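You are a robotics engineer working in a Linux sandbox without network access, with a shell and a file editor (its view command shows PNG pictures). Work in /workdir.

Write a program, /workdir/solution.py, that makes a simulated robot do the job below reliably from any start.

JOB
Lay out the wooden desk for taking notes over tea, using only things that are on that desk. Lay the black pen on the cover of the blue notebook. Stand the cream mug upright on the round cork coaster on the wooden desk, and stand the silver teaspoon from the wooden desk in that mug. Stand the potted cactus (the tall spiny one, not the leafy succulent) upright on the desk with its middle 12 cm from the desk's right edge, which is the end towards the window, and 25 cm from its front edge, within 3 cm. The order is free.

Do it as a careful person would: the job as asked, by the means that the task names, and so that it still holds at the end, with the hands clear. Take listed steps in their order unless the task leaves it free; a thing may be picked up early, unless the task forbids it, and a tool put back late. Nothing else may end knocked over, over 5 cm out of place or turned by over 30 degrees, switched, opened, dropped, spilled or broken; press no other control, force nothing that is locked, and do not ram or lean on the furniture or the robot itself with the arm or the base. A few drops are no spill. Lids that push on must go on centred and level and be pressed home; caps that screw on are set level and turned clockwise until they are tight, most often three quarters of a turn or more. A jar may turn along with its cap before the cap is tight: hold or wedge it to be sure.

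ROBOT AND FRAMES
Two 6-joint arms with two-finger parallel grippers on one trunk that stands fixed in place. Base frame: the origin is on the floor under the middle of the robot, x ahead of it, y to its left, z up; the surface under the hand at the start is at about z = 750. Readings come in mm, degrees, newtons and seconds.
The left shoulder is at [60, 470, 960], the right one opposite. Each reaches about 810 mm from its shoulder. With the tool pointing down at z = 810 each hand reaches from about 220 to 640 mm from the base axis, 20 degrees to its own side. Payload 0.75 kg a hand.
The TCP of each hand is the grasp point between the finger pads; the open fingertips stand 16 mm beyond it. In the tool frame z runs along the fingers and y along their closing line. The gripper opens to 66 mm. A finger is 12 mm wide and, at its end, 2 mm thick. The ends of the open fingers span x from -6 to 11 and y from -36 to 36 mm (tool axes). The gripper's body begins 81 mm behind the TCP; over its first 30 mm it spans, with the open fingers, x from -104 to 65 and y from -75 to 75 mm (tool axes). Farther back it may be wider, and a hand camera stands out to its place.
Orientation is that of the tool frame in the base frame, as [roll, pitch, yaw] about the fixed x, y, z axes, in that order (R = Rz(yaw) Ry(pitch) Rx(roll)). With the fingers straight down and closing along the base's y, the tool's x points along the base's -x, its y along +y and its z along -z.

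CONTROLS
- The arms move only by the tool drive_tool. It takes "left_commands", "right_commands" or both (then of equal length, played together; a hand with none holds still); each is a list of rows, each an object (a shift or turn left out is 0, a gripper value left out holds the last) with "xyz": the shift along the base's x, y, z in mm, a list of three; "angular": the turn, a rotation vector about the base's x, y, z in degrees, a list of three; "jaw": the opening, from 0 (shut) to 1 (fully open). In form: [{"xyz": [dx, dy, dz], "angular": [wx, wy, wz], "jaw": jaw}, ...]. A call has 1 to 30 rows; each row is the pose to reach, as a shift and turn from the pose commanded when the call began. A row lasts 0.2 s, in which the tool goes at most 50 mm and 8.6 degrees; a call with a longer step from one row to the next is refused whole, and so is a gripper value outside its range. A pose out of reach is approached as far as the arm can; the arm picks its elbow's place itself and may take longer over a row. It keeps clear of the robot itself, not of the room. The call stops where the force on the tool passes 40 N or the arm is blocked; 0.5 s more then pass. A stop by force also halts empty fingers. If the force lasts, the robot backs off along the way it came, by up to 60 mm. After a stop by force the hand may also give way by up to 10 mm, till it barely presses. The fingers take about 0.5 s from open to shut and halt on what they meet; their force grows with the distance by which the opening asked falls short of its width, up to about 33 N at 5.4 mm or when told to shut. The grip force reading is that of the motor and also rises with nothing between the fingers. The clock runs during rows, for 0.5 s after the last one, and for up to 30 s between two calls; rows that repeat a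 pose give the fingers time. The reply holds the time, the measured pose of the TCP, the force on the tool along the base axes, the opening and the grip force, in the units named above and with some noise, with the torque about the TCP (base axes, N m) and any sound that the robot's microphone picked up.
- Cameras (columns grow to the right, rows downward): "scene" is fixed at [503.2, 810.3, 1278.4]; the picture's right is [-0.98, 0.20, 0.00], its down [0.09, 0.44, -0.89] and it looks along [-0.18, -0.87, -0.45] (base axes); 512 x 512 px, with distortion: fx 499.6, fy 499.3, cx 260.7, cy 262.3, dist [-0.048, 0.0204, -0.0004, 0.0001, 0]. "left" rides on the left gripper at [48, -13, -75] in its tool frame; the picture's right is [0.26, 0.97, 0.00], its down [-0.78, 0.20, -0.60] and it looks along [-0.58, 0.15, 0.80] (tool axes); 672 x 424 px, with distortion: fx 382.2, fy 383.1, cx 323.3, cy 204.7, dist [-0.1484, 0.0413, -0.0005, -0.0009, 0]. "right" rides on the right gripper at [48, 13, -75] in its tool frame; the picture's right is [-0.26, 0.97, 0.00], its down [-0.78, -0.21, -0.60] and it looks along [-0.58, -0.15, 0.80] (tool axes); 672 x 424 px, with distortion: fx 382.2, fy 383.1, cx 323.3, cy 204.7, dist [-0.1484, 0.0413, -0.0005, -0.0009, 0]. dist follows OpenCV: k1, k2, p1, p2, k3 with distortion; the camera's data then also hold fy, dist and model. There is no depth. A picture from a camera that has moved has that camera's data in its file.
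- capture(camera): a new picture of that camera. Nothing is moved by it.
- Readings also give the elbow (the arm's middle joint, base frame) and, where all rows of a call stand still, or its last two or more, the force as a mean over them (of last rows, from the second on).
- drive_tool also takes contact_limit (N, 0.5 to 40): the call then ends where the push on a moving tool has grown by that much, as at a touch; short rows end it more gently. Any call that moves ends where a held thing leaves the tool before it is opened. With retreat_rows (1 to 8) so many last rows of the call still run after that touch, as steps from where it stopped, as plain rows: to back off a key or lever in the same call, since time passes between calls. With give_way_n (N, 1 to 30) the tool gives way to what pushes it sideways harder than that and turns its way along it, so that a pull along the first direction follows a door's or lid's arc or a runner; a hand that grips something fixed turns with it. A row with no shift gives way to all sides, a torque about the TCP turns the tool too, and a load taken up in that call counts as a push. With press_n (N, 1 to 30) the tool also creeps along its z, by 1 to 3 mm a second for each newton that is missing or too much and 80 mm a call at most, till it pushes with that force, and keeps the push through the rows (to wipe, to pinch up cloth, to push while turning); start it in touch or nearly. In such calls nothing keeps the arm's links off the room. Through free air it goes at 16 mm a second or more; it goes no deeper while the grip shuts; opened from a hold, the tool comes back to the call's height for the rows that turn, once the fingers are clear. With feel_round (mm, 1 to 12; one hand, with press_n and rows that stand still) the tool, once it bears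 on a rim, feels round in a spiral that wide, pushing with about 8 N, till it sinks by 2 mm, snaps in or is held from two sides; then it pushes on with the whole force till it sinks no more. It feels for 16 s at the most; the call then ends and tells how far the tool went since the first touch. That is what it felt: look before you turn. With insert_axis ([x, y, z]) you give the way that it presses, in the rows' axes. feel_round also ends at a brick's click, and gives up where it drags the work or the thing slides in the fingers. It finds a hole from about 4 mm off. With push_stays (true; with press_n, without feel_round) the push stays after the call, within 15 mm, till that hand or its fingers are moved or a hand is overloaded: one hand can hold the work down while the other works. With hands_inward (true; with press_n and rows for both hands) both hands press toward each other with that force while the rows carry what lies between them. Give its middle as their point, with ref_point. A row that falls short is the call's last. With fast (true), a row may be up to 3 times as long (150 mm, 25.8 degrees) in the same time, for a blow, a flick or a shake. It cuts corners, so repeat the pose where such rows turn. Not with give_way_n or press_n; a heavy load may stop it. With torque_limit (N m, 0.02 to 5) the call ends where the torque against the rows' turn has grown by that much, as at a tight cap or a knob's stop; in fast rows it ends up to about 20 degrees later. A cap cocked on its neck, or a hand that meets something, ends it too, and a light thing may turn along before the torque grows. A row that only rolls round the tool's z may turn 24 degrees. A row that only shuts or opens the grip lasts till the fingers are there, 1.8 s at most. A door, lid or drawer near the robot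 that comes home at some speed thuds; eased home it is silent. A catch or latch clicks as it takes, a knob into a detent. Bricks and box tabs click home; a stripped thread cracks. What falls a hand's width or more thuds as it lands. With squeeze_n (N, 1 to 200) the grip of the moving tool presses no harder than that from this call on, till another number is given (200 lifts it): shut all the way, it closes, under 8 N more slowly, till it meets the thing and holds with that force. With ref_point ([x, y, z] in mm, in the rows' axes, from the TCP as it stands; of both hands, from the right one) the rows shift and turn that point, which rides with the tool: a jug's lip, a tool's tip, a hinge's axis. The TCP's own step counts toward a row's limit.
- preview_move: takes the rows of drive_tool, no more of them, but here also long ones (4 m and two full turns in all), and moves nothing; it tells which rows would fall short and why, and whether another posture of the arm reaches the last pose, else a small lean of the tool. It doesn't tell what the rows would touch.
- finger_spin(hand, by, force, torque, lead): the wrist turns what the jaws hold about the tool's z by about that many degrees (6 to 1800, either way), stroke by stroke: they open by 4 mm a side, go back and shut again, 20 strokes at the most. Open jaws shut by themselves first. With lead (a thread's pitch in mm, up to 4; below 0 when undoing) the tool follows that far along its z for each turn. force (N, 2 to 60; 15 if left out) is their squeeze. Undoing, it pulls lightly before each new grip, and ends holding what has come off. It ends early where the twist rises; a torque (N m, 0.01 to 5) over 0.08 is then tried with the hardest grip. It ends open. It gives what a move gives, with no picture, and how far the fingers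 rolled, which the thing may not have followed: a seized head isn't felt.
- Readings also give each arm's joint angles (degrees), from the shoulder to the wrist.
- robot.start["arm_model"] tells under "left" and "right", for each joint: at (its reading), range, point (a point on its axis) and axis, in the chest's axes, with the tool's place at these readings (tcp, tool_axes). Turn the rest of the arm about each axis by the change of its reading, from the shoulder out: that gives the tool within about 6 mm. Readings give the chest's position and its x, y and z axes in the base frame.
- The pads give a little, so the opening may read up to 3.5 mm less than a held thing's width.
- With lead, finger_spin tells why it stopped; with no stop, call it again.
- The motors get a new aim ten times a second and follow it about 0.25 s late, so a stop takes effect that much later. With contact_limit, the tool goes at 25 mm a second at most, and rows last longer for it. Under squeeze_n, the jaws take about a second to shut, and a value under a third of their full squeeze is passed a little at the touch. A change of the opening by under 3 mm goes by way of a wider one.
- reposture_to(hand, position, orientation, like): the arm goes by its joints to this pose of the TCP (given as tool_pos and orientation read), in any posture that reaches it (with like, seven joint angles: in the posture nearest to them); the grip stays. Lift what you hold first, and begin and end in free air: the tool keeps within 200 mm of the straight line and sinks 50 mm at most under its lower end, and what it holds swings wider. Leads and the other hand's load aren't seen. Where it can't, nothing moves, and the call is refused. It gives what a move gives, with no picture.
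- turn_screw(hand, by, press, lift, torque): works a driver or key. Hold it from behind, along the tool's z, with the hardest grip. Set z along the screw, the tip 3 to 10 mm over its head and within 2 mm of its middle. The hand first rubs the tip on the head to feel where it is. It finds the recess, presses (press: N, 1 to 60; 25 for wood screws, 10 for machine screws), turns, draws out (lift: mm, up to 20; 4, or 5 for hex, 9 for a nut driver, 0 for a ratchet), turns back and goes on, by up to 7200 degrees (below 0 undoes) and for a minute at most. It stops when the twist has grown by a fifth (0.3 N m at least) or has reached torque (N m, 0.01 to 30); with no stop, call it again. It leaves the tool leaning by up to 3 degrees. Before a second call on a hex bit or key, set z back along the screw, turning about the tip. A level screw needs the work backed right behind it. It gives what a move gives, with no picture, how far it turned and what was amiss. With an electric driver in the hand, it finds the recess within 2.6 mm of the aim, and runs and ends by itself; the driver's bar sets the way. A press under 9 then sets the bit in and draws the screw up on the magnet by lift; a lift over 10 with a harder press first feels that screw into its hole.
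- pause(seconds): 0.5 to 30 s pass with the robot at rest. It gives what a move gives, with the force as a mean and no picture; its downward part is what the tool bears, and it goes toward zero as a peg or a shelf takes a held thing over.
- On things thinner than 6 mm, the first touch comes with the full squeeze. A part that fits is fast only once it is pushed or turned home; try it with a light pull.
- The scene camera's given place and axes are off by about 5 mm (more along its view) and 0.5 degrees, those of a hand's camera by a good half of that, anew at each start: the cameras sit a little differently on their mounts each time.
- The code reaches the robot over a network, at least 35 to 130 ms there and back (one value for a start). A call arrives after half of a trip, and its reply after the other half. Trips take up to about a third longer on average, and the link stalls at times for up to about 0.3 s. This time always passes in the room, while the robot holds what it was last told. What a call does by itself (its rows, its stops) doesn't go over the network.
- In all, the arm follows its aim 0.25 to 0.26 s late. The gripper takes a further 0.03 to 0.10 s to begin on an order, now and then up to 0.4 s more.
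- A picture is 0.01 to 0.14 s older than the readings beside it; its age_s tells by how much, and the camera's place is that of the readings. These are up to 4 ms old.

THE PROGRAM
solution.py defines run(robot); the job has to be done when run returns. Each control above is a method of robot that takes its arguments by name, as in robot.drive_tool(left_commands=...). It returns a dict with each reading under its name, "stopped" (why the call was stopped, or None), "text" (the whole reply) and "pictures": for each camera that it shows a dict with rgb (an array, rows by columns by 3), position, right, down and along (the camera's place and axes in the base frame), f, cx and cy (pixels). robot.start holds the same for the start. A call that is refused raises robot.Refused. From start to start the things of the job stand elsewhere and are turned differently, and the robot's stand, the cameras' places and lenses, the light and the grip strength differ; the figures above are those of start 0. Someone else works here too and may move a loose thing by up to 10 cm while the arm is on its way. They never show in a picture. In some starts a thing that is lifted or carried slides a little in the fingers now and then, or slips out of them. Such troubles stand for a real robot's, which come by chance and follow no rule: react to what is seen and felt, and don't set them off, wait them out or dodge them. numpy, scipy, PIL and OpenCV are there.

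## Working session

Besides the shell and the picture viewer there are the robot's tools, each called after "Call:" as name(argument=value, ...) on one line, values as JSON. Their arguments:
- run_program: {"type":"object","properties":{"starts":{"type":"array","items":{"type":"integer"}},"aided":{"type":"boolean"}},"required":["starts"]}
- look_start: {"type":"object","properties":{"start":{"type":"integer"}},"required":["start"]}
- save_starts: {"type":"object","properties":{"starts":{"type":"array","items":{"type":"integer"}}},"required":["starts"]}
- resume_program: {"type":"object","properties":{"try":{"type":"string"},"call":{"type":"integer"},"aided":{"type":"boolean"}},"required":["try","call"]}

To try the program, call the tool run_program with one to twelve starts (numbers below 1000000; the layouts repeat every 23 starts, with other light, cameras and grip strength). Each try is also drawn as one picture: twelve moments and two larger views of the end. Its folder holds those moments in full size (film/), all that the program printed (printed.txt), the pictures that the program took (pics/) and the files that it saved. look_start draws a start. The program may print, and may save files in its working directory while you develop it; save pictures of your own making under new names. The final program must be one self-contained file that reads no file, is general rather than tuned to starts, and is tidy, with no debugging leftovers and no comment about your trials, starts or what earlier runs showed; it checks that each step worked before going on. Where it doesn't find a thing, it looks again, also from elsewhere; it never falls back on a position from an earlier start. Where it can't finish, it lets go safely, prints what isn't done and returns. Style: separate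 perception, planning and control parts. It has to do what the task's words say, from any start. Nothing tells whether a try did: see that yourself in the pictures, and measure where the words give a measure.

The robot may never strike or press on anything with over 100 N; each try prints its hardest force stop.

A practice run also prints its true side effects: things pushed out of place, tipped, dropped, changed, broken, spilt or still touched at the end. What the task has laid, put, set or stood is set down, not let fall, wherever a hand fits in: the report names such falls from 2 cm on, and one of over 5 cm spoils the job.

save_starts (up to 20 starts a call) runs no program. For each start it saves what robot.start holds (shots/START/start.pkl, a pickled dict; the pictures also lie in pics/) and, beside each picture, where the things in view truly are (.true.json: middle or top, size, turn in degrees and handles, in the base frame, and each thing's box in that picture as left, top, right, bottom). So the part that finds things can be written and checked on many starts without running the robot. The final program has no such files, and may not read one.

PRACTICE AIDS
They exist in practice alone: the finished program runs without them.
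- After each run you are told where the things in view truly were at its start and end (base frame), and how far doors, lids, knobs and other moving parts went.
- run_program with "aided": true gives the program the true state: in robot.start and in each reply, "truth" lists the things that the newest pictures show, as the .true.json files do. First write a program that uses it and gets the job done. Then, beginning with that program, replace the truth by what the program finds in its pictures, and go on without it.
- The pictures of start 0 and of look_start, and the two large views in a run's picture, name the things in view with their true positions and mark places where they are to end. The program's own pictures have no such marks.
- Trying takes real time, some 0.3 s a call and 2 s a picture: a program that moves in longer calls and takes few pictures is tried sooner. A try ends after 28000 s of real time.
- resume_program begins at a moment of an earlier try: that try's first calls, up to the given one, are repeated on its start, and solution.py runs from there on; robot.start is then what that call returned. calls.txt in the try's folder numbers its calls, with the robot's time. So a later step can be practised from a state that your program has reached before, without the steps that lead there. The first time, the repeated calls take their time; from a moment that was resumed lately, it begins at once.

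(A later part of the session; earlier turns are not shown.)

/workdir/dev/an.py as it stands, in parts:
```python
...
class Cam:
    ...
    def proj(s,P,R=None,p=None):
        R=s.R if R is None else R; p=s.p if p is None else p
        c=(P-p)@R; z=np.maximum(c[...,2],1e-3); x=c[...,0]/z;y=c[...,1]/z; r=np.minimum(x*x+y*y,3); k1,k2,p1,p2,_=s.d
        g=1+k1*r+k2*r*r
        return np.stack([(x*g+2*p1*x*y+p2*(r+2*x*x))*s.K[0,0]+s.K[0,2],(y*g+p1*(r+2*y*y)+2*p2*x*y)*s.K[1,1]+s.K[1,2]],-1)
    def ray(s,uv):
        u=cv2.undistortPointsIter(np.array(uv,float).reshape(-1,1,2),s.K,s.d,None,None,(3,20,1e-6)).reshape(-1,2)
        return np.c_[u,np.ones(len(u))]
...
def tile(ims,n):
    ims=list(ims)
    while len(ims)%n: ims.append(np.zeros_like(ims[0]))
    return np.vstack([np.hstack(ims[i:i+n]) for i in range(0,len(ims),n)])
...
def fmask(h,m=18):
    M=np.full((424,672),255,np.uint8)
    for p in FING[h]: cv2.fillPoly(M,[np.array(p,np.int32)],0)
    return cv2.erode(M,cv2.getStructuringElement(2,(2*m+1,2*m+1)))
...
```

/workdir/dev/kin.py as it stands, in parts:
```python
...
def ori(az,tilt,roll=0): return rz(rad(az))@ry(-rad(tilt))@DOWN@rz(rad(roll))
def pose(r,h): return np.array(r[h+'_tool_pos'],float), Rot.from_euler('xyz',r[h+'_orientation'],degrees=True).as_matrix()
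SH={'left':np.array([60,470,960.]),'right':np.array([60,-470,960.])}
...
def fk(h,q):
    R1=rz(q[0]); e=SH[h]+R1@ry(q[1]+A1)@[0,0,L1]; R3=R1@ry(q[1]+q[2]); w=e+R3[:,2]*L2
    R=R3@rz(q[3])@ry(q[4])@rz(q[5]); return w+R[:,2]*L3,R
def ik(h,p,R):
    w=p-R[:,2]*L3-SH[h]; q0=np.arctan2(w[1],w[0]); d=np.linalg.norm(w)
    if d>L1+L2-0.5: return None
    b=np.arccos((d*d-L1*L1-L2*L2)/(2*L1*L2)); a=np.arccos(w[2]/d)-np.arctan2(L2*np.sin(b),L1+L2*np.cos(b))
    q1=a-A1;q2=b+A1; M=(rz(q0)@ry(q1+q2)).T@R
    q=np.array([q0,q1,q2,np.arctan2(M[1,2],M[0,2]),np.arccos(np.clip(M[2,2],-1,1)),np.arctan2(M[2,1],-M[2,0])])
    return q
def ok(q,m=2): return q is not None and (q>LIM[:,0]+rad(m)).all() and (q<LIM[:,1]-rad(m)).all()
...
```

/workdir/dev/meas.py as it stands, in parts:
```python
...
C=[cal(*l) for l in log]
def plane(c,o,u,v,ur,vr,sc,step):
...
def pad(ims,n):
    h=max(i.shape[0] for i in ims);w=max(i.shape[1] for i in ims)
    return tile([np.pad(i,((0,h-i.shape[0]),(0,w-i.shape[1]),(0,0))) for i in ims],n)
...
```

View /workdir/view/a.png

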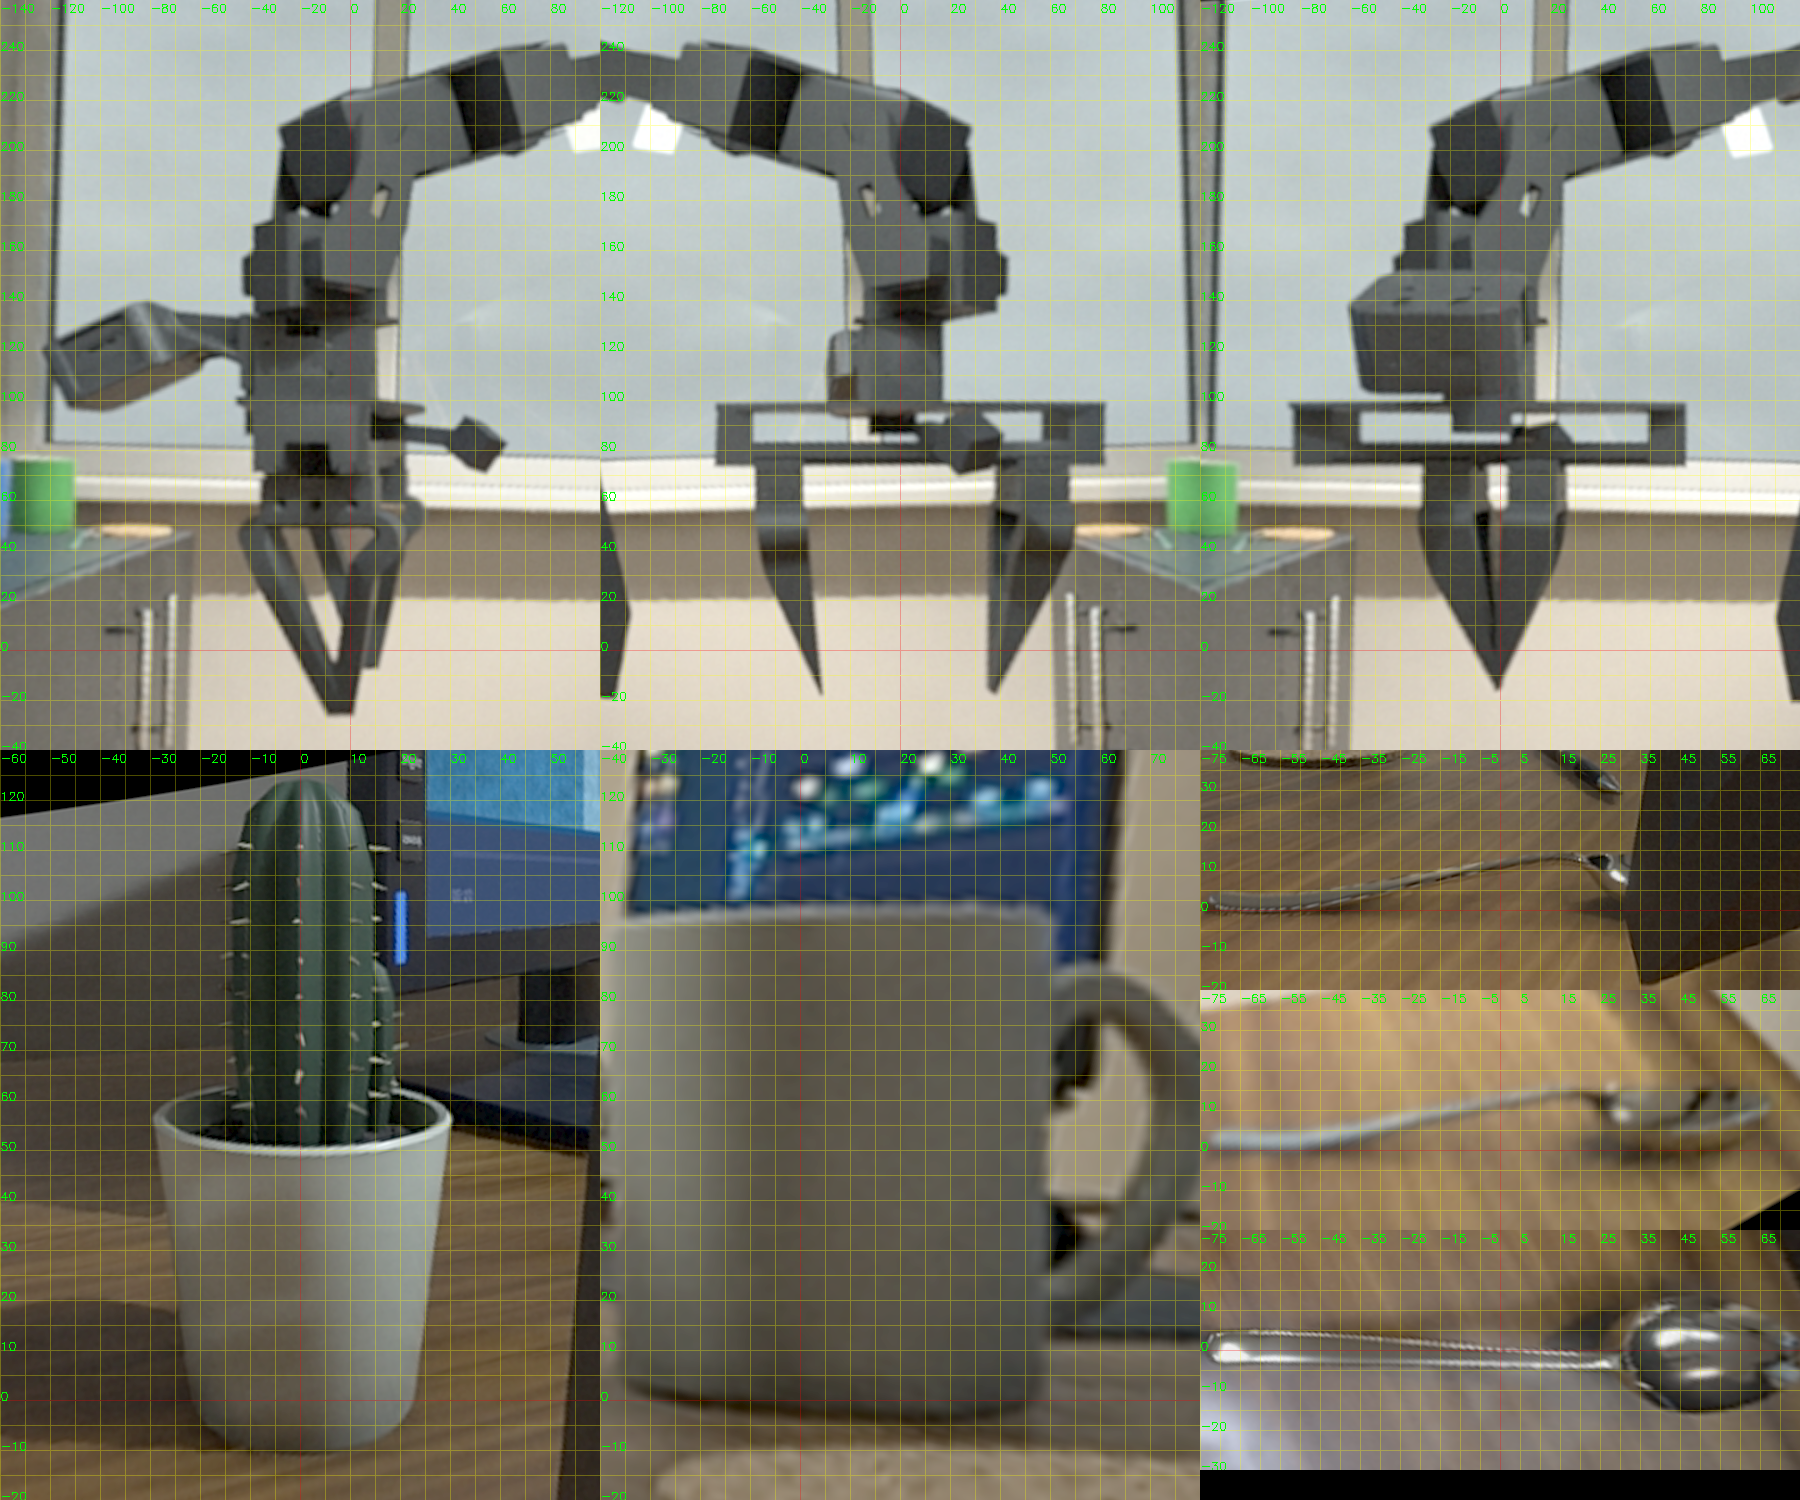

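```bash
cd /workdir; cat > /tmp/a.py <<'EOF'
import sys; sys.path.insert(0,'/workdir/dev')
from meas import *
np.set_printoptions(suppress=True,precision=1)
Z=[0,0,1.]
a=plane(C[7],[175,-150,750],[0,1,0],Z,(-150,150),(-20,130),2,10)
b=plane(C[6],[175,-150,750],[0,1,0],Z,(-150,150),(-20,130),2,10)
m=np.array([.49,.87,0]);m/=np.linalg.norm(m); n=np.array([m[1],-m[0],0])
c=plane(C[12],[724,-88,750],m,Z,(-60,560),(0,440),1.2,20)
d=plane(C[8],np.array([724,-88,750])-8*m,n,Z,(-100,160),(0,440),1.5,10)
e=plane(C[8],[724,-88,750],m,Z,(-60,200),(0,440),1.5,10)
s=pickle.load(open('shots/10/start.pkl','rb')); f=plane(Cam(s['pictures']['scene']),np.array([674,-188,750])+250*m,n,Z,(-100,160),(0,440),1.5,10)
S=0;k=0
for i in range(40):
    s=pickle.load(open(f'shots/{i}/start.pkl','rb')); im=np.array(s['pictures']['left']['rgb']).astype(np.float32)
    im=cv2.GaussianBlur(im,(0,0),.7); S=S+(((im.max(-1)-im.min(-1))/(im.max(-1)+25))>.22)
g=cv2.cvtColor((S/40*255).astype(np.uint8),cv2.COLOR_GRAY2BGR)
cam=Cam(s['pictures']['left']); p,R=pose(s,'left'); cam.p,cam.R=R.T@(cam.p-p),R.T@cam.R
cs,_=cv2.findContours((S<18).astype(np.uint8),0,1)
for cc in cs:
    if len(cc)<200: continue
    P=cv2.approxPolyDP(cc,2.5,True)[:,0]; cv2.polylines(g,[P],True,(0,0,255),1)
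    y=33 if P[:,0].mean()>330 else -33
    for uv in P:
        if uv[1]>330 and 5<uv[0]<660 and uv[1]<420: continue
        r=cam.ray(uv)[0]@cam.R.T; print(uv,cam.p+r*(y-cam.p[1])/r[1],cam.p+r*(16-cam.p[2])/r[2])
cv2.imwrite('view/a.png',np.vstack([pad([np.vstack([a,b]),np.hstack([d,e])],2)[:,:1530],np.pad(pad([c,g],2),((0,0),(0,42),(0,0)))])); cv2.imwrite('view/b.png',f)
EOF
python3 /tmp/a.py
```

```text
[334 290] [-101.3   33.    60.9] [-51.6  17.8  16. ]
[334 297] [-101.7   33.    56.4] [-55.2  18.9  16. ]
[340 298] [-91.6  33.   47.7] [-55.2  21.1  16. ]
[339 301] [-93.4  33.   47.2] [-56.9  21.3  16. ]
[333 299] [-103.6   33.    56.6] [-56.4  18.8  16. ]
[335 306] [-100.4   33.    49.5] [-60.1  20.6  16. ]
[341 309] [-90.8  33.   40.3] [-61.2  23.3  16. ]
[337 313] [-97.4  33.   42.8] [-63.9  22.5  16. ]
[340 317] [-92.9  33.   37.2] [-66.   24.3  16. ]
[377 324] [-52.2  33.    4.6] [-66.8  39.6  16. ]
[390 327] [-42.8  33.   -3.1] [-67.4  45.3  16. ]
[403 330] [-35.   33.   -9.6] [-68.1  51.2  16. ]
[386 420] [-54.   33.  -27.5] [-149.8   75.7   16. ]
[375 420] [-62.2  33.  -24.1] [-151.    69.7   16. ]
[375 423] [-62.4  33.  -24.9] [-154.9   71.1   16. ]
[439 423] [-26.4  33.  -39.8] [-148.5  107.7   16. ]
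[442 420] [-24.9  33.  -39.8] [-144.4  107.6   16. ]
[443 423] [-24.8  33.  -40.5] [-148.2  110.1   16. ]
[459 423] [-19.   33.  -42.9] [-146.8  119.8   16. ]
[461 423] [-18.3  33.  -43.2] [-146.7  121.1   16. ]
[671 423] [ 19.5  33.  -59.5] [-130.8  272.8   16. ]
[671 291] [ 28.8  33.  -49.2] [-22.4 153.6  16. ]
[647 284] [ 27.2  33.  -46.8] [-21.3 138.5  16. ]
[643 277] [ 27.4  33.  -45.8] [-18.3 133.3  16. ]
[601 255] [ 24.8  33.  -39.3] [-12.5 106.   16. ]
[599 250] [ 25.   33.  -38.5] [-10.7 103.4  16. ]
[595 251] [ 24.4  33.  -38.2] [-11.4 102.1  16. ]
[570 231] [ 23.2  33.  -32.4] [-5.9 86.2 16. ]
[525 204] [ 19.3  33.  -20.4] [-0.3 64.1 16. ]
[524 199] [ 19.7  33.  -19.4] [ 1.3 62.7 16. ]
[474 172] [13.1 33.   0.2] [ 5.6 42.7 16. ]
[466 164] [12.3 33.   5.2] [ 7.4 39.2 16. ]
[446 160] [ 7.1 33.  15.7] [ 7.  33.2 16. ]
[437 175] [ 1.6 33.  16.5] [ 1.9 32.8 16. ]
[437 196] [-1.7 33.  10.7] [-4.8 35.8 16. ]
[446 237] [-4.2 33.  -3.4] [-18.7  45.6  16. ]
[441 239] [-6.3 33.  -1.9] [-19.8  44.4  16. ]
[445 245] [-5.6 33.  -4.9] [-21.9  46.8  16. ]
[443 258] [-8.  33.  -7.1] [-27.4  48.8  16. ]
[438 256] [-9.6 33.  -4.8] [-27.   46.7  16. ]
[436 259] [-10.8  33.   -4.7] [-28.4  46.6  16. ]
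[398 247] [-28.   33.   17.8] [-26.5  32.1  16. ]
[392 252] [-32.5  33.   20.1] [-29.  31.  16.]
[382 251] [-39.6  33.   27.8] [-29.4  27.7  16. ]
[371 261] [-50.3  33.   33. ] [-34.6  25.7  16. ]
[369 257] [-51.7  33.   36.6] [-33.   24.5  16. ]
[373 257] [-48.  33.  33.] [-32.7  25.8  16. ]
[376 251] [-44.5  33.   32.8] [-29.9  25.8  16. ]
[370 250] [-49.8  33.   38.8] [-30.   23.8  16. ]
[367 254] [-53.3  33.   40. ] [-31.9  23.4  16. ]
[364 250] [-55.8  33.   45. ] [-30.5  21.9  16. ]
[359 255] [-61.9  33.   48.1] [-33.  21.  16.]
[361 259] [-60.2  33.   43.8] [-34.6  22.2  16. ]
[354 261] [-68.6  33.   50.8] [-36.   20.3  16. ]
[342 278] [-87.   33.   56.7] [-44.9  18.8  16. ]
[343 282] [-85.8  33.   53. ] [-46.7  19.7  16. ]
[198 100] [  8.6 -33.   12.5] [  7.  -33.8  16. ]
[185  93] [ 14.9 -33.    0.7] [  8.1 -37.2  16. ]
[  0 117] [ 32.4 -33.  -49.7] [-10.1 -88.6  16. ]
[  0 249] [ 22.3 -33.  -53.4] [ -65.1 -102.3   16. ]
[ 16 247] [ 21.  -33.  -51.7] [-62.1 -95.6  16. ]
[  0 260] [ 21.4 -33.  -53.8] [ -71.3 -104.    16. ]
[  0 423] [  6.  -33.  -60.7] [-239. -152.   16.]
[ 69 423] [-11.4 -33.  -53.8] [-218.3 -104.    16. ]
[109 313] [ -6.5 -33.  -38.3] [-90.1 -64.3  16. ]
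[113 311] [ -7.7 -33.  -37. ] [-88.1 -62.4  16. ]
[113 300] [ -5.5 -33.  -36.5] [-80.8 -61.7  16. ]
[124 286] [ -7.1 -33.  -32.2] [-70.9 -56.6  16. ]
[127 269] [ -4.7 -33.  -30.4] [-61.1 -54.8  16. ]
[133 266] [ -6.5 -33.  -27.9] [-58.8 -52.6  16. ]
[165 206] [ -6.7 -33.  -10. ] [-29.  -41.3  16. ]
[178 168] [ -2.4 -33.   -1.2] [-14.4 -37.9  16. ]
[193 139] [ -1.2 -33.   10.8] [ -4.3 -34.3  16. ]
[199 119] [  2.2 -33.   15.4] [  1.9 -33.1  16. ]
```

View /workdir/view/a.png

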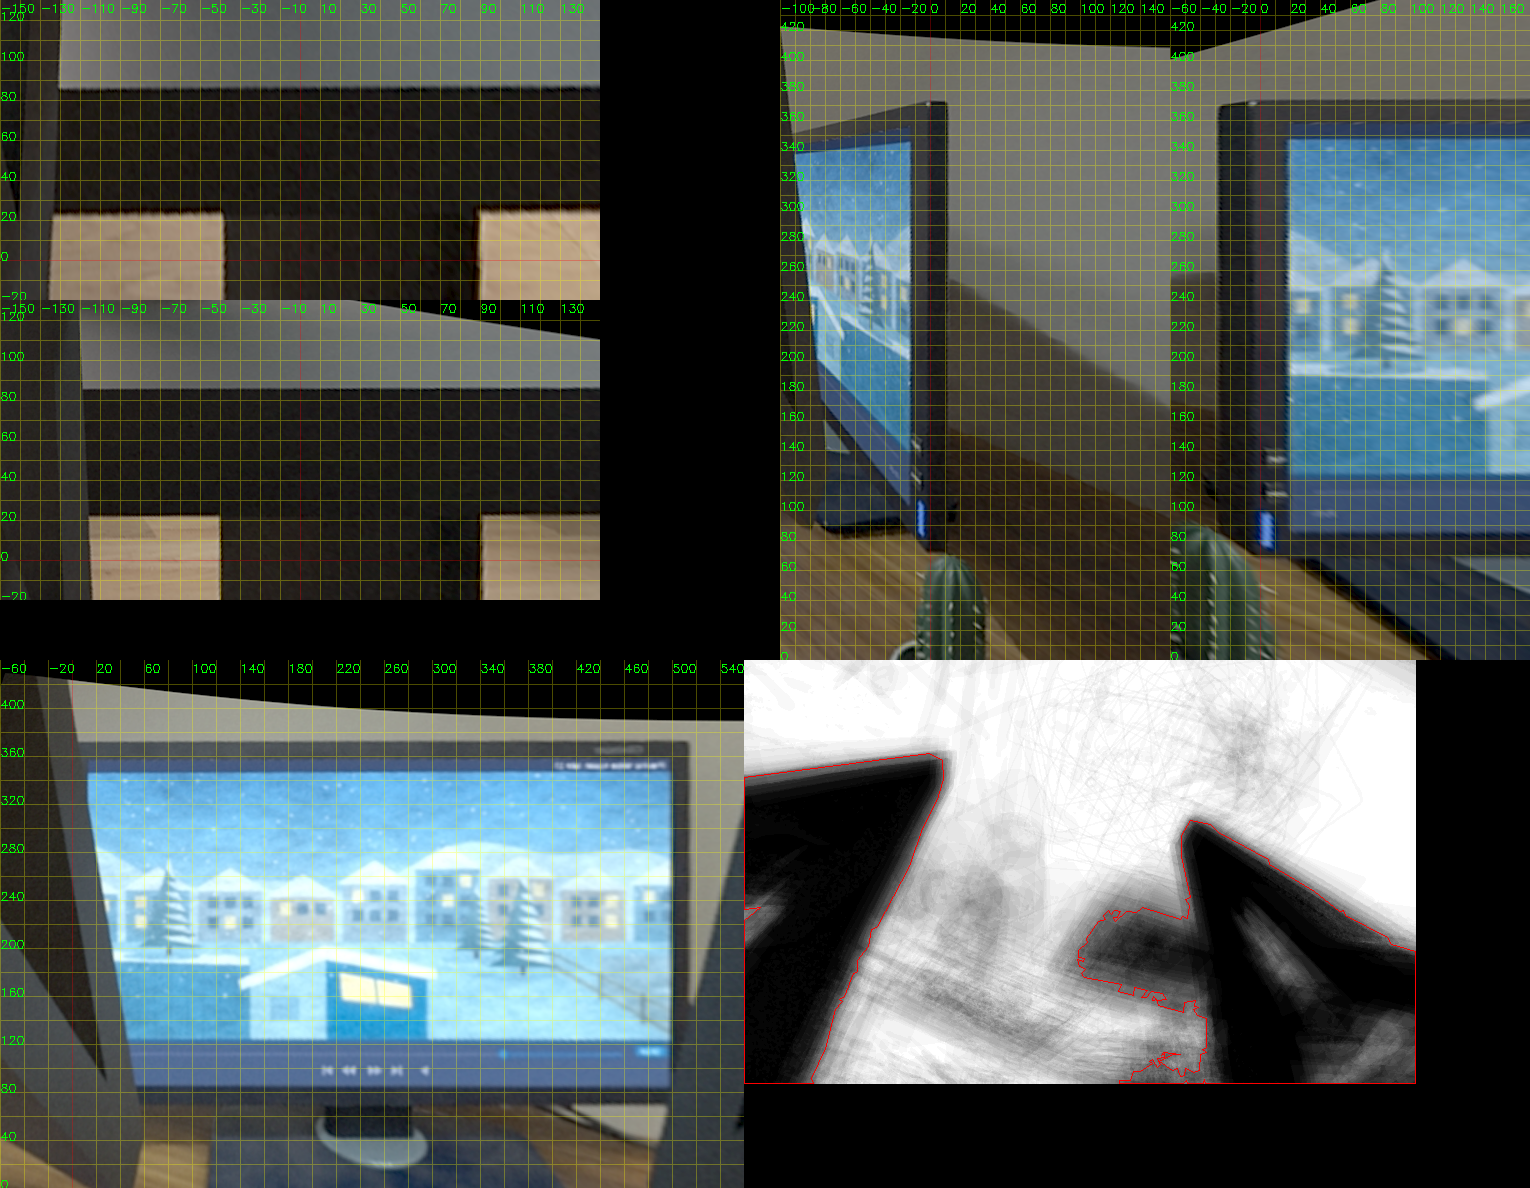

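View /workdir/view/b.png

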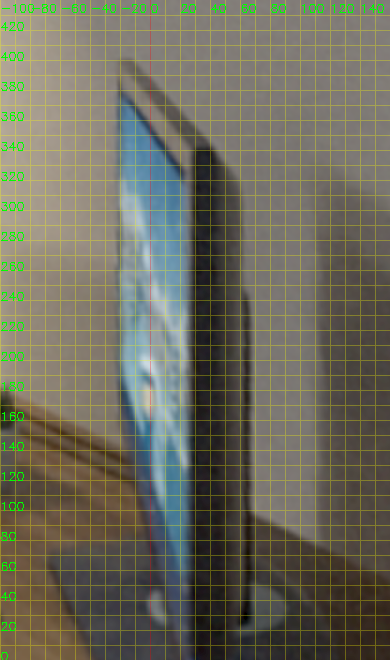

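```bash
cd /workdir; cat > /tmp/a.py <<'EOF'
import sys; sys.path.insert(0,'/workdir/dev')
from an import *
from scipy.optimize import least_squares
np.set_printoptions(suppress=True,precision=2,linewidth=150)
MO={(0,'left'):[-2.33,1.86,3.26,-.2,-.18,-.03],(0,'right'):[-5.53,-1.21,4.31,.13,.26,.04],(23,'left'):[-4.74,3.11,3.38,-.19,-.27,-.03],(23,'right'):[-1.09,-.71,.09,.06,-.16,.03],(46,'left'):[.53,.83,3.37,-.04,-.03,-.04],(46,'right'):[-.17,.26,-.67,.31,.2,.01]}
D=[]
for st in (0,23,46):
  log,mv=pickle.load(open(f'runs/005_start{st}/log.pkl','rb'))
  for h in ('right','left'):
    L=[l for l in log if l[0]==h]
    A=np.array([r['pictures'][c]['rgb'] for c,s,r in L]).astype(np.float32)
    sat=(A[...,0]-A[...,2]).mean(0); lo=cv2.erode(sat,np.ones((9,9))); hi=cv2.dilate(sat,np.ones((9,9)))
    m=np.where(hi-lo>14,sat<(lo+hi)/2,sat<8).astype(np.uint8)
    e=np.vstack([np.argwhere(m[1:]!=m[:-1])+[.5,0],np.argwhere(m[:,1:]!=m[:,:-1])+[0,.5]])[:,::-1]
    c=Cam(L[0][2]['pictures'][h]); p,R=pose(L[0][1],h); c.p,c.R=R.T@(c.p-p),Rot.from_rotvec(rad(MO[st,h][3:])).as_matrix()@R.T@c.R
    D.append([c,e,np.array(MO[st,h][:3])])
def poly(x): return np.array([[x[0],x[1],-25],[x[2],x[3],16],[x[4],33,16],[x[5],x[6],-25]])
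def dist(c,e,P,t):
    out=[]
    for s in (1,-1):
        U=c.proj(np.vstack([np.linspace(a,b,6)[:-1] for a,b in zip(P,P[1:])]+[P[-1]])*[1,s,1],p=c.p+t)
        for k,(a,b) in enumerate(zip(U,U[1:])):
            u=((e-a)@(b-a))/((b-a)@(b-a)); d=np.linalg.norm(e-a-np.clip(u,0,1)[:,None]*(b-a),axis=1)
            out.append(d)
    out=np.array(out); return out.min(0),out.argmin(0)%15
x=np.r_[20,35,8,33,-1,-15,35,np.ravel([d[2] for d in D])]
for thr in (25,15,8,4,2):
    E=[]
    for i,d in enumerate(D):
        dd,k=dist(d[0],d[1],poly(x),x[7+3*i:10+3*i]); E.append(d[1][(dd<thr)&(k>0)&(k<14)])
    f=least_squares(lambda x:np.concatenate([np.r_[dist(d[0],E[i],poly(x),x[7+3*i:10+3*i])[0]*.3,(x[7+3*i:10+3*i]-d[2])/1.] for i,d in enumerate(D)]),x,loss='soft_l1'); x=f.x
    print(thr,[len(e) for e in E],np.sqrt(np.mean(f.fun**2))/.3)
print(poly(x)); print(np.c_[x[7:].reshape(-1,3),[d[2] for d in D]])
EOF
python3 /tmp/a.py
cat > dev/survey_opt.py <<'EOF'
import sys; sys.path.insert(0,'/workdir/dev')
from an import *
np.set_printoptions(suppress=True,precision=1,linewidth=150)
s=pickle.load(open('shots/0/start.pkl','rb')); h='right'
c=Cam(s['pictures'][h]); p,R=pose(s,h); mp,mR=R.T@(c.p-p),R.T@c.R; M=fmask(h)
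P=np.array([[x,y,750.] for x in range(170,790,20) for y in range(-590,600,20)])
W=np.where((P[:,1]>-430)&(P[:,1]<330),1,np.where(P[:,1]<0,.4,.1)); W[(P[:,0]>680)&(P[:,1]>-50)]*=.3; W[(P[:,0]<420)&(P[:,1]>-380)&(P[:,1]<150)]*=1.5
mir=np.arange(len(P)).reshape(-1,60)[:,::-1].ravel()
rng=np.random.default_rng(0); C=[]
body=np.array([[0,36,16],[0,-36,16],[-112,0,-110],[62,0,-80],[0,76,-85],[0,-76,-85],[0,0,-200.]])
while len(C)<3000:
    p=np.array([rng.integers(24,45)*10,-rng.integers(13,45)*10,rng.integers(100,116)*10.]); a=(rng.integers(-2,19)*5,rng.integers(-7,4)*5,rng.integers(-16,17)*10); R=ori(*a); q=ik(h,p,R)
    if not ok(q,6): continue
    B=p+body@R.T
    if B[:,0].max()>470 or B[:,1].max()>-90: continue
    cp,cR=p+R@mp,R@mR; uv=c.proj(P,cR,cp).round().astype(int); v=(uv[:,0]>5)&(uv[:,0]<667)&(uv[:,1]>5)&(uv[:,1]<419)&((P-cp)@cR[:,2]>50)
    v[v]=M[uv[v,1],uv[v,0]]>0; d=np.linalg.norm(P-cp,axis=1); w=v*np.minimum(1,(420/d)*((cp[2]-750)/d))
    C.append((p,a,q,w))
A=np.array([k[3] for k in C]); A={0:A,1:A[:,mir]}; Q=np.array([k[2] for k in C])
for seed in range(3):
    sel=[[int(i) for i in rng.integers(0,len(C),6)] for _ in range(2)]
    for it in range(6):
        for side in (0,1):
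            for k in range(6):
                cov=sum(A[sd][i] for sd in (0,1) for kk,i in enumerate(sel[sd]) if (sd,kk)!=(side,k)); o=[i for kk,i in enumerate(sel[side]) if kk!=k]
                sc=((1-np.exp(-(cov+A[side])/1.5))*W).sum(1)/W.sum()
                sc+=-.06*abs(np.exp(1j*Q[o,5]).sum()+np.exp(1j*Q[:,5]))/6+sum(.03*np.minimum(np.ptp(np.c_[np.tile(Q[o,j],(len(Q),1)),Q[:,j]],axis=1),1) for j in (3,4))
                sel[side][k]=int(sc.argmax())
    print(sc.max())
    for side in (0,1):
        for i in sorted(sel[side],key=lambda i:Q[i,5]): print(side,C[i][0],[int(v) for v in C[i][1]],np.degrees(Q[i]).round())
cov=sum(A[sd][i]>0 for sd in (0,1) for i in sel[sd]); print('\n'.join(''.join(str(min(v,9)) for v in r) for r in cov.reshape(-1,60)[::2]))
EOF
python3 dev/survey_opt.py
```

```text
25 [615, 884, 573, 1014, 554, 1009] 4.849972222394755
15 [803, 972, 742, 1426, 724, 1072] 4.151653884610983
8 [876, 947, 810, 1442, 794, 1039] 2.23481245668919
4 [809, 819, 742, 1105, 732, 837] 1.2650945874230786
2 [805, 772, 740, 702, 736, 797] 0.682570646667998
[[ 15.54  55.27 -25.  ]
 [  8.94  31.8   16.  ]
 [ -2.1   33.    16.  ]
 [-16.34  36.88 -25.  ]]
[[-5.62 -2.19  4.5  -5.53 -1.21  4.31]
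 [-2.25  1.45  2.78 -2.33  1.86  3.26]
 [-1.1  -1.62 -0.1  -1.09 -0.71  0.09]
 [-4.55  2.88  4.78 -4.74  3.11  3.38]
 [ 0.05  0.45 -0.56 -0.17  0.26 -0.67]
 [ 0.11  0.84  2.86  0.53  0.83  3.37]]
0.8904883808962368
0 [ 350. -440. 1150.] [85, -25, -20] [ 21.  -6.  84. -24. 112. -91.]
0 [ 350. -400. 1020.] [-5, 15, -100] [ 17. -20. 119.  -6.  67. -76.]
0 [ 290. -310. 1150.] [0, -15, -40] [ 30.  -5.  79.   8. 118.  -7.]
0 [ 370. -210. 1060.] [90, 15, 130] [34.  3. 88. 13. 81. 73.]
0 [ 420. -140. 1100.] [35, 15, 100] [ 43.  17.  61.  -2.  87. 108.]
0 [ 420. -150. 1100.] [0, 15, 120] [ 46.  19.  58. -11.  92. 165.]
1 [ 420. -430. 1000.] [20, 15, -130] [   4.   -7.  111.    5.   62. -148.]
1 [ 420. -240. 1050.] [90, -35, -50] [  44.   29.   57.  -28.  117. -104.]
1 [ 420. -170. 1120.] [15, 5, -120] [ 41.  23.  46.  -2. 106. -95.]
1 [ 310. -160. 1070.] [0, -10, -30] [ 47.  12.  73.   8. 102.  19.]
1 [ 280. -190. 1110.] [-10, -30, 0] [ 40.  11.  71.  25. 116.  57.]
1 [ 350. -140. 1120.] [70, 15, 100] [46.  8. 70.  6. 88. 77.]
0.8906230585610819
0 [ 420. -430. 1000.] [20, 15, -130] [   4.   -7.  111.    5.   62. -148.]
0 [ 410. -400. 1090.] [-5, 10, -110] [ 13.  -7.  92.  -3.  85. -92.]
0 [ 350. -440. 1150.] [85, -25, -20] [ 21.  -6.  84. -24. 112. -91.]
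0 [ 240. -200. 1120.] [10, -10, 0] [ 52.  -1.  80.   7. 108.  44.]
0 [ 330. -180. 1120.] [5, -15, 20] [ 42.  18.  56.  10. 118.  61.]
0 [ 420. -140. 1100.] [35, 15, 100] [ 43.  17.  61.  -2.  87. 108.]
1 [ 350. -250. 1150.] [10, 15, -140] [  41.   -6.   81.   -8.   92. -110.]
1 [ 370. -300. 1000.] [25, 15, -80] [ 29.  -9. 113.  -1.  61. -75.]
1 [ 400. -320. 1100.] [-5, 10, -100] [ 27.  -3.  87.  -5.  88. -69.]
1 [ 280. -190. 1110.] [-10, -30, 0] [ 40.  11.  71.  25. 116.  57.]
1 [ 350. -140. 1120.] [70, 15, 100] [46.  8. 70.  6. 88. 77.]
1 [ 400. -170. 1100.] [60, 15, 160] [ 39.  10.  71.   5.  85. 139.]
0.8917751019265988
0 [ 420. -430. 1000.] [20, 15, -130] [   4.   -7.  111.    5.   62. -148.]
0 [ 350. -440. 1150.] [85, -25, -20] [ 21.  -6.  84. -24. 112. -91.]
0 [ 350. -430. 1140.] [15, -5, -80] [  8.  -8.  83.  -1. 109. -87.]
0 [ 240. -200. 1120.] [10, -10, 0] [ 52.  -1.  80.   7. 108.  44.]
0 [ 330. -180. 1120.] [5, -15, 20] [ 42.  18.  56.  10. 118.  61.]
0 [ 420. -140. 1100.] [35, 15, 100] [ 43.  17.  61.  -2.  87. 108.]
1 [ 420. -430. 1000.] [20, 15, -130] [   4.   -7.  111.    5.   62. -148.]
1 [ 420. -240. 1050.] [90, -35, -50] [  44.   29.   57.  -28.  117. -104.]
1 [ 420. -170. 1120.] [15, 5, -120] [ 41.  23.  46.  -2. 106. -95.]
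1 [ 250. -220. 1140.] [-5, -10, -40] [ 48.  -3.  79.   8. 110.  15.]
1 [ 280. -190. 1110.] [-10, -30, 0] [ 40.  11.  71.  25. 116.  57.]
1 [ 350. -140. 1120.] [70, 15, 100] [46.  8. 70.  6. 88. 77.]
444433333445664444444555556666667666655555666554211111112222
444444444456677776667776677777678877777657666554421111122222
444444444566667777778777777777667777666777776666443222222221
343333333566666777777888654454565556657877666666654433322120
344443333355666677777877655543445556777776666666554333333310
222222212455666666777777555554443346777766665555555434333200
222223335554555566777666555454445566555555654445555544322100
222222335556666666556665555553445566544444454444455433321100
222233333345555445566665544565444455444445555555432333322100
223333343344556555555555436665544554556666555555333322322100
333333444445556555555555665664465656666666555533332222101100
333333446655555555556676676655566665555666543222222221111110
333335556665555545677777675555555655554444232222222221111111
334444566666556666566667555443334344333443222222222211111111
444444555667666765555665444333222233333222122222222211111111
333334445566776666555445444432222233332221111112222111111111
```

```bash
cd /workdir; cat > dev/probe4.py <<'EOF'
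SURVEY=[((420,-430,1020),(20,15,-130)),((350,-440,1140),(85,-25,-20)),((400,-320,1100),(-5,10,-100)),((360,-300,1040),(20,20,0)),((310,-160,1070),(0,-10,-30)),((280,-190,1110),(-10,-30,0)),((420,-150,1100),(35,15,100))]
def run(robot):
    st={'r':robot.start}; log=[]; cmd={}
    def cap(c):
        r=robot.capture(camera=c)
        log.append((c,{k:v for k,v in st['r'].items() if k!='pictures'},dict(r)))
    def goq(goal):
        n=3
        while True:
            S=np.linspace(0,1,n+1); S=.5*S+.5*(3*S**2-2*S**3)
            P={h:[fk(h,cmd[h]+(q-cmd[h])*s) for s in S] for h,q in goal.items()}
            if all(np.linalg.norm(a[0]-b[0])<45 and Rot.from_matrix(a[1]@b[1].T).magnitude()<rad(8.3) for L in P.values() for a,b in zip(L,L[1:])): break
            n+=1
        for s in range(0,n,28):
            kw={}
            for h,L in P.items():
                rows=[dict(xyz=(p-L[s][0]).tolist(),angular=Rot.from_matrix(R@L[s][1].T).as_rotvec(degrees=True).tolist()) for p,R in L[s+1:s+29]]
                if s+28>=n: rows+=[rows[-1]]
                kw[h+'_commands']=rows
            r=robot.drive_tool(**kw); st['r']=r
            if r['stopped'] or 'reach' in r['text']: print(r['text'])
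        cmd.update(goal)
    for h in SH:
        cmd[h]=ik(h,*pose(robot.start,h))-rad([0,.9,.3,0,0,0])
    for p,(a,t,ro) in SURVEY:
        goq({h:ik(h,np.array(p)*[1,s,1.],ori(a*s,t,ro*s)) for h,s in (('right',1),('left',-1))})
        cap('left');cap('right')
        if len(log)==2: cap('scene')
    pickle.dump((log,dict(robot.start)),open('log.pkl','wb'))
EOF
cat dev/kin.py dev/probe4.py > solution.py
```

```text
(no output)
```

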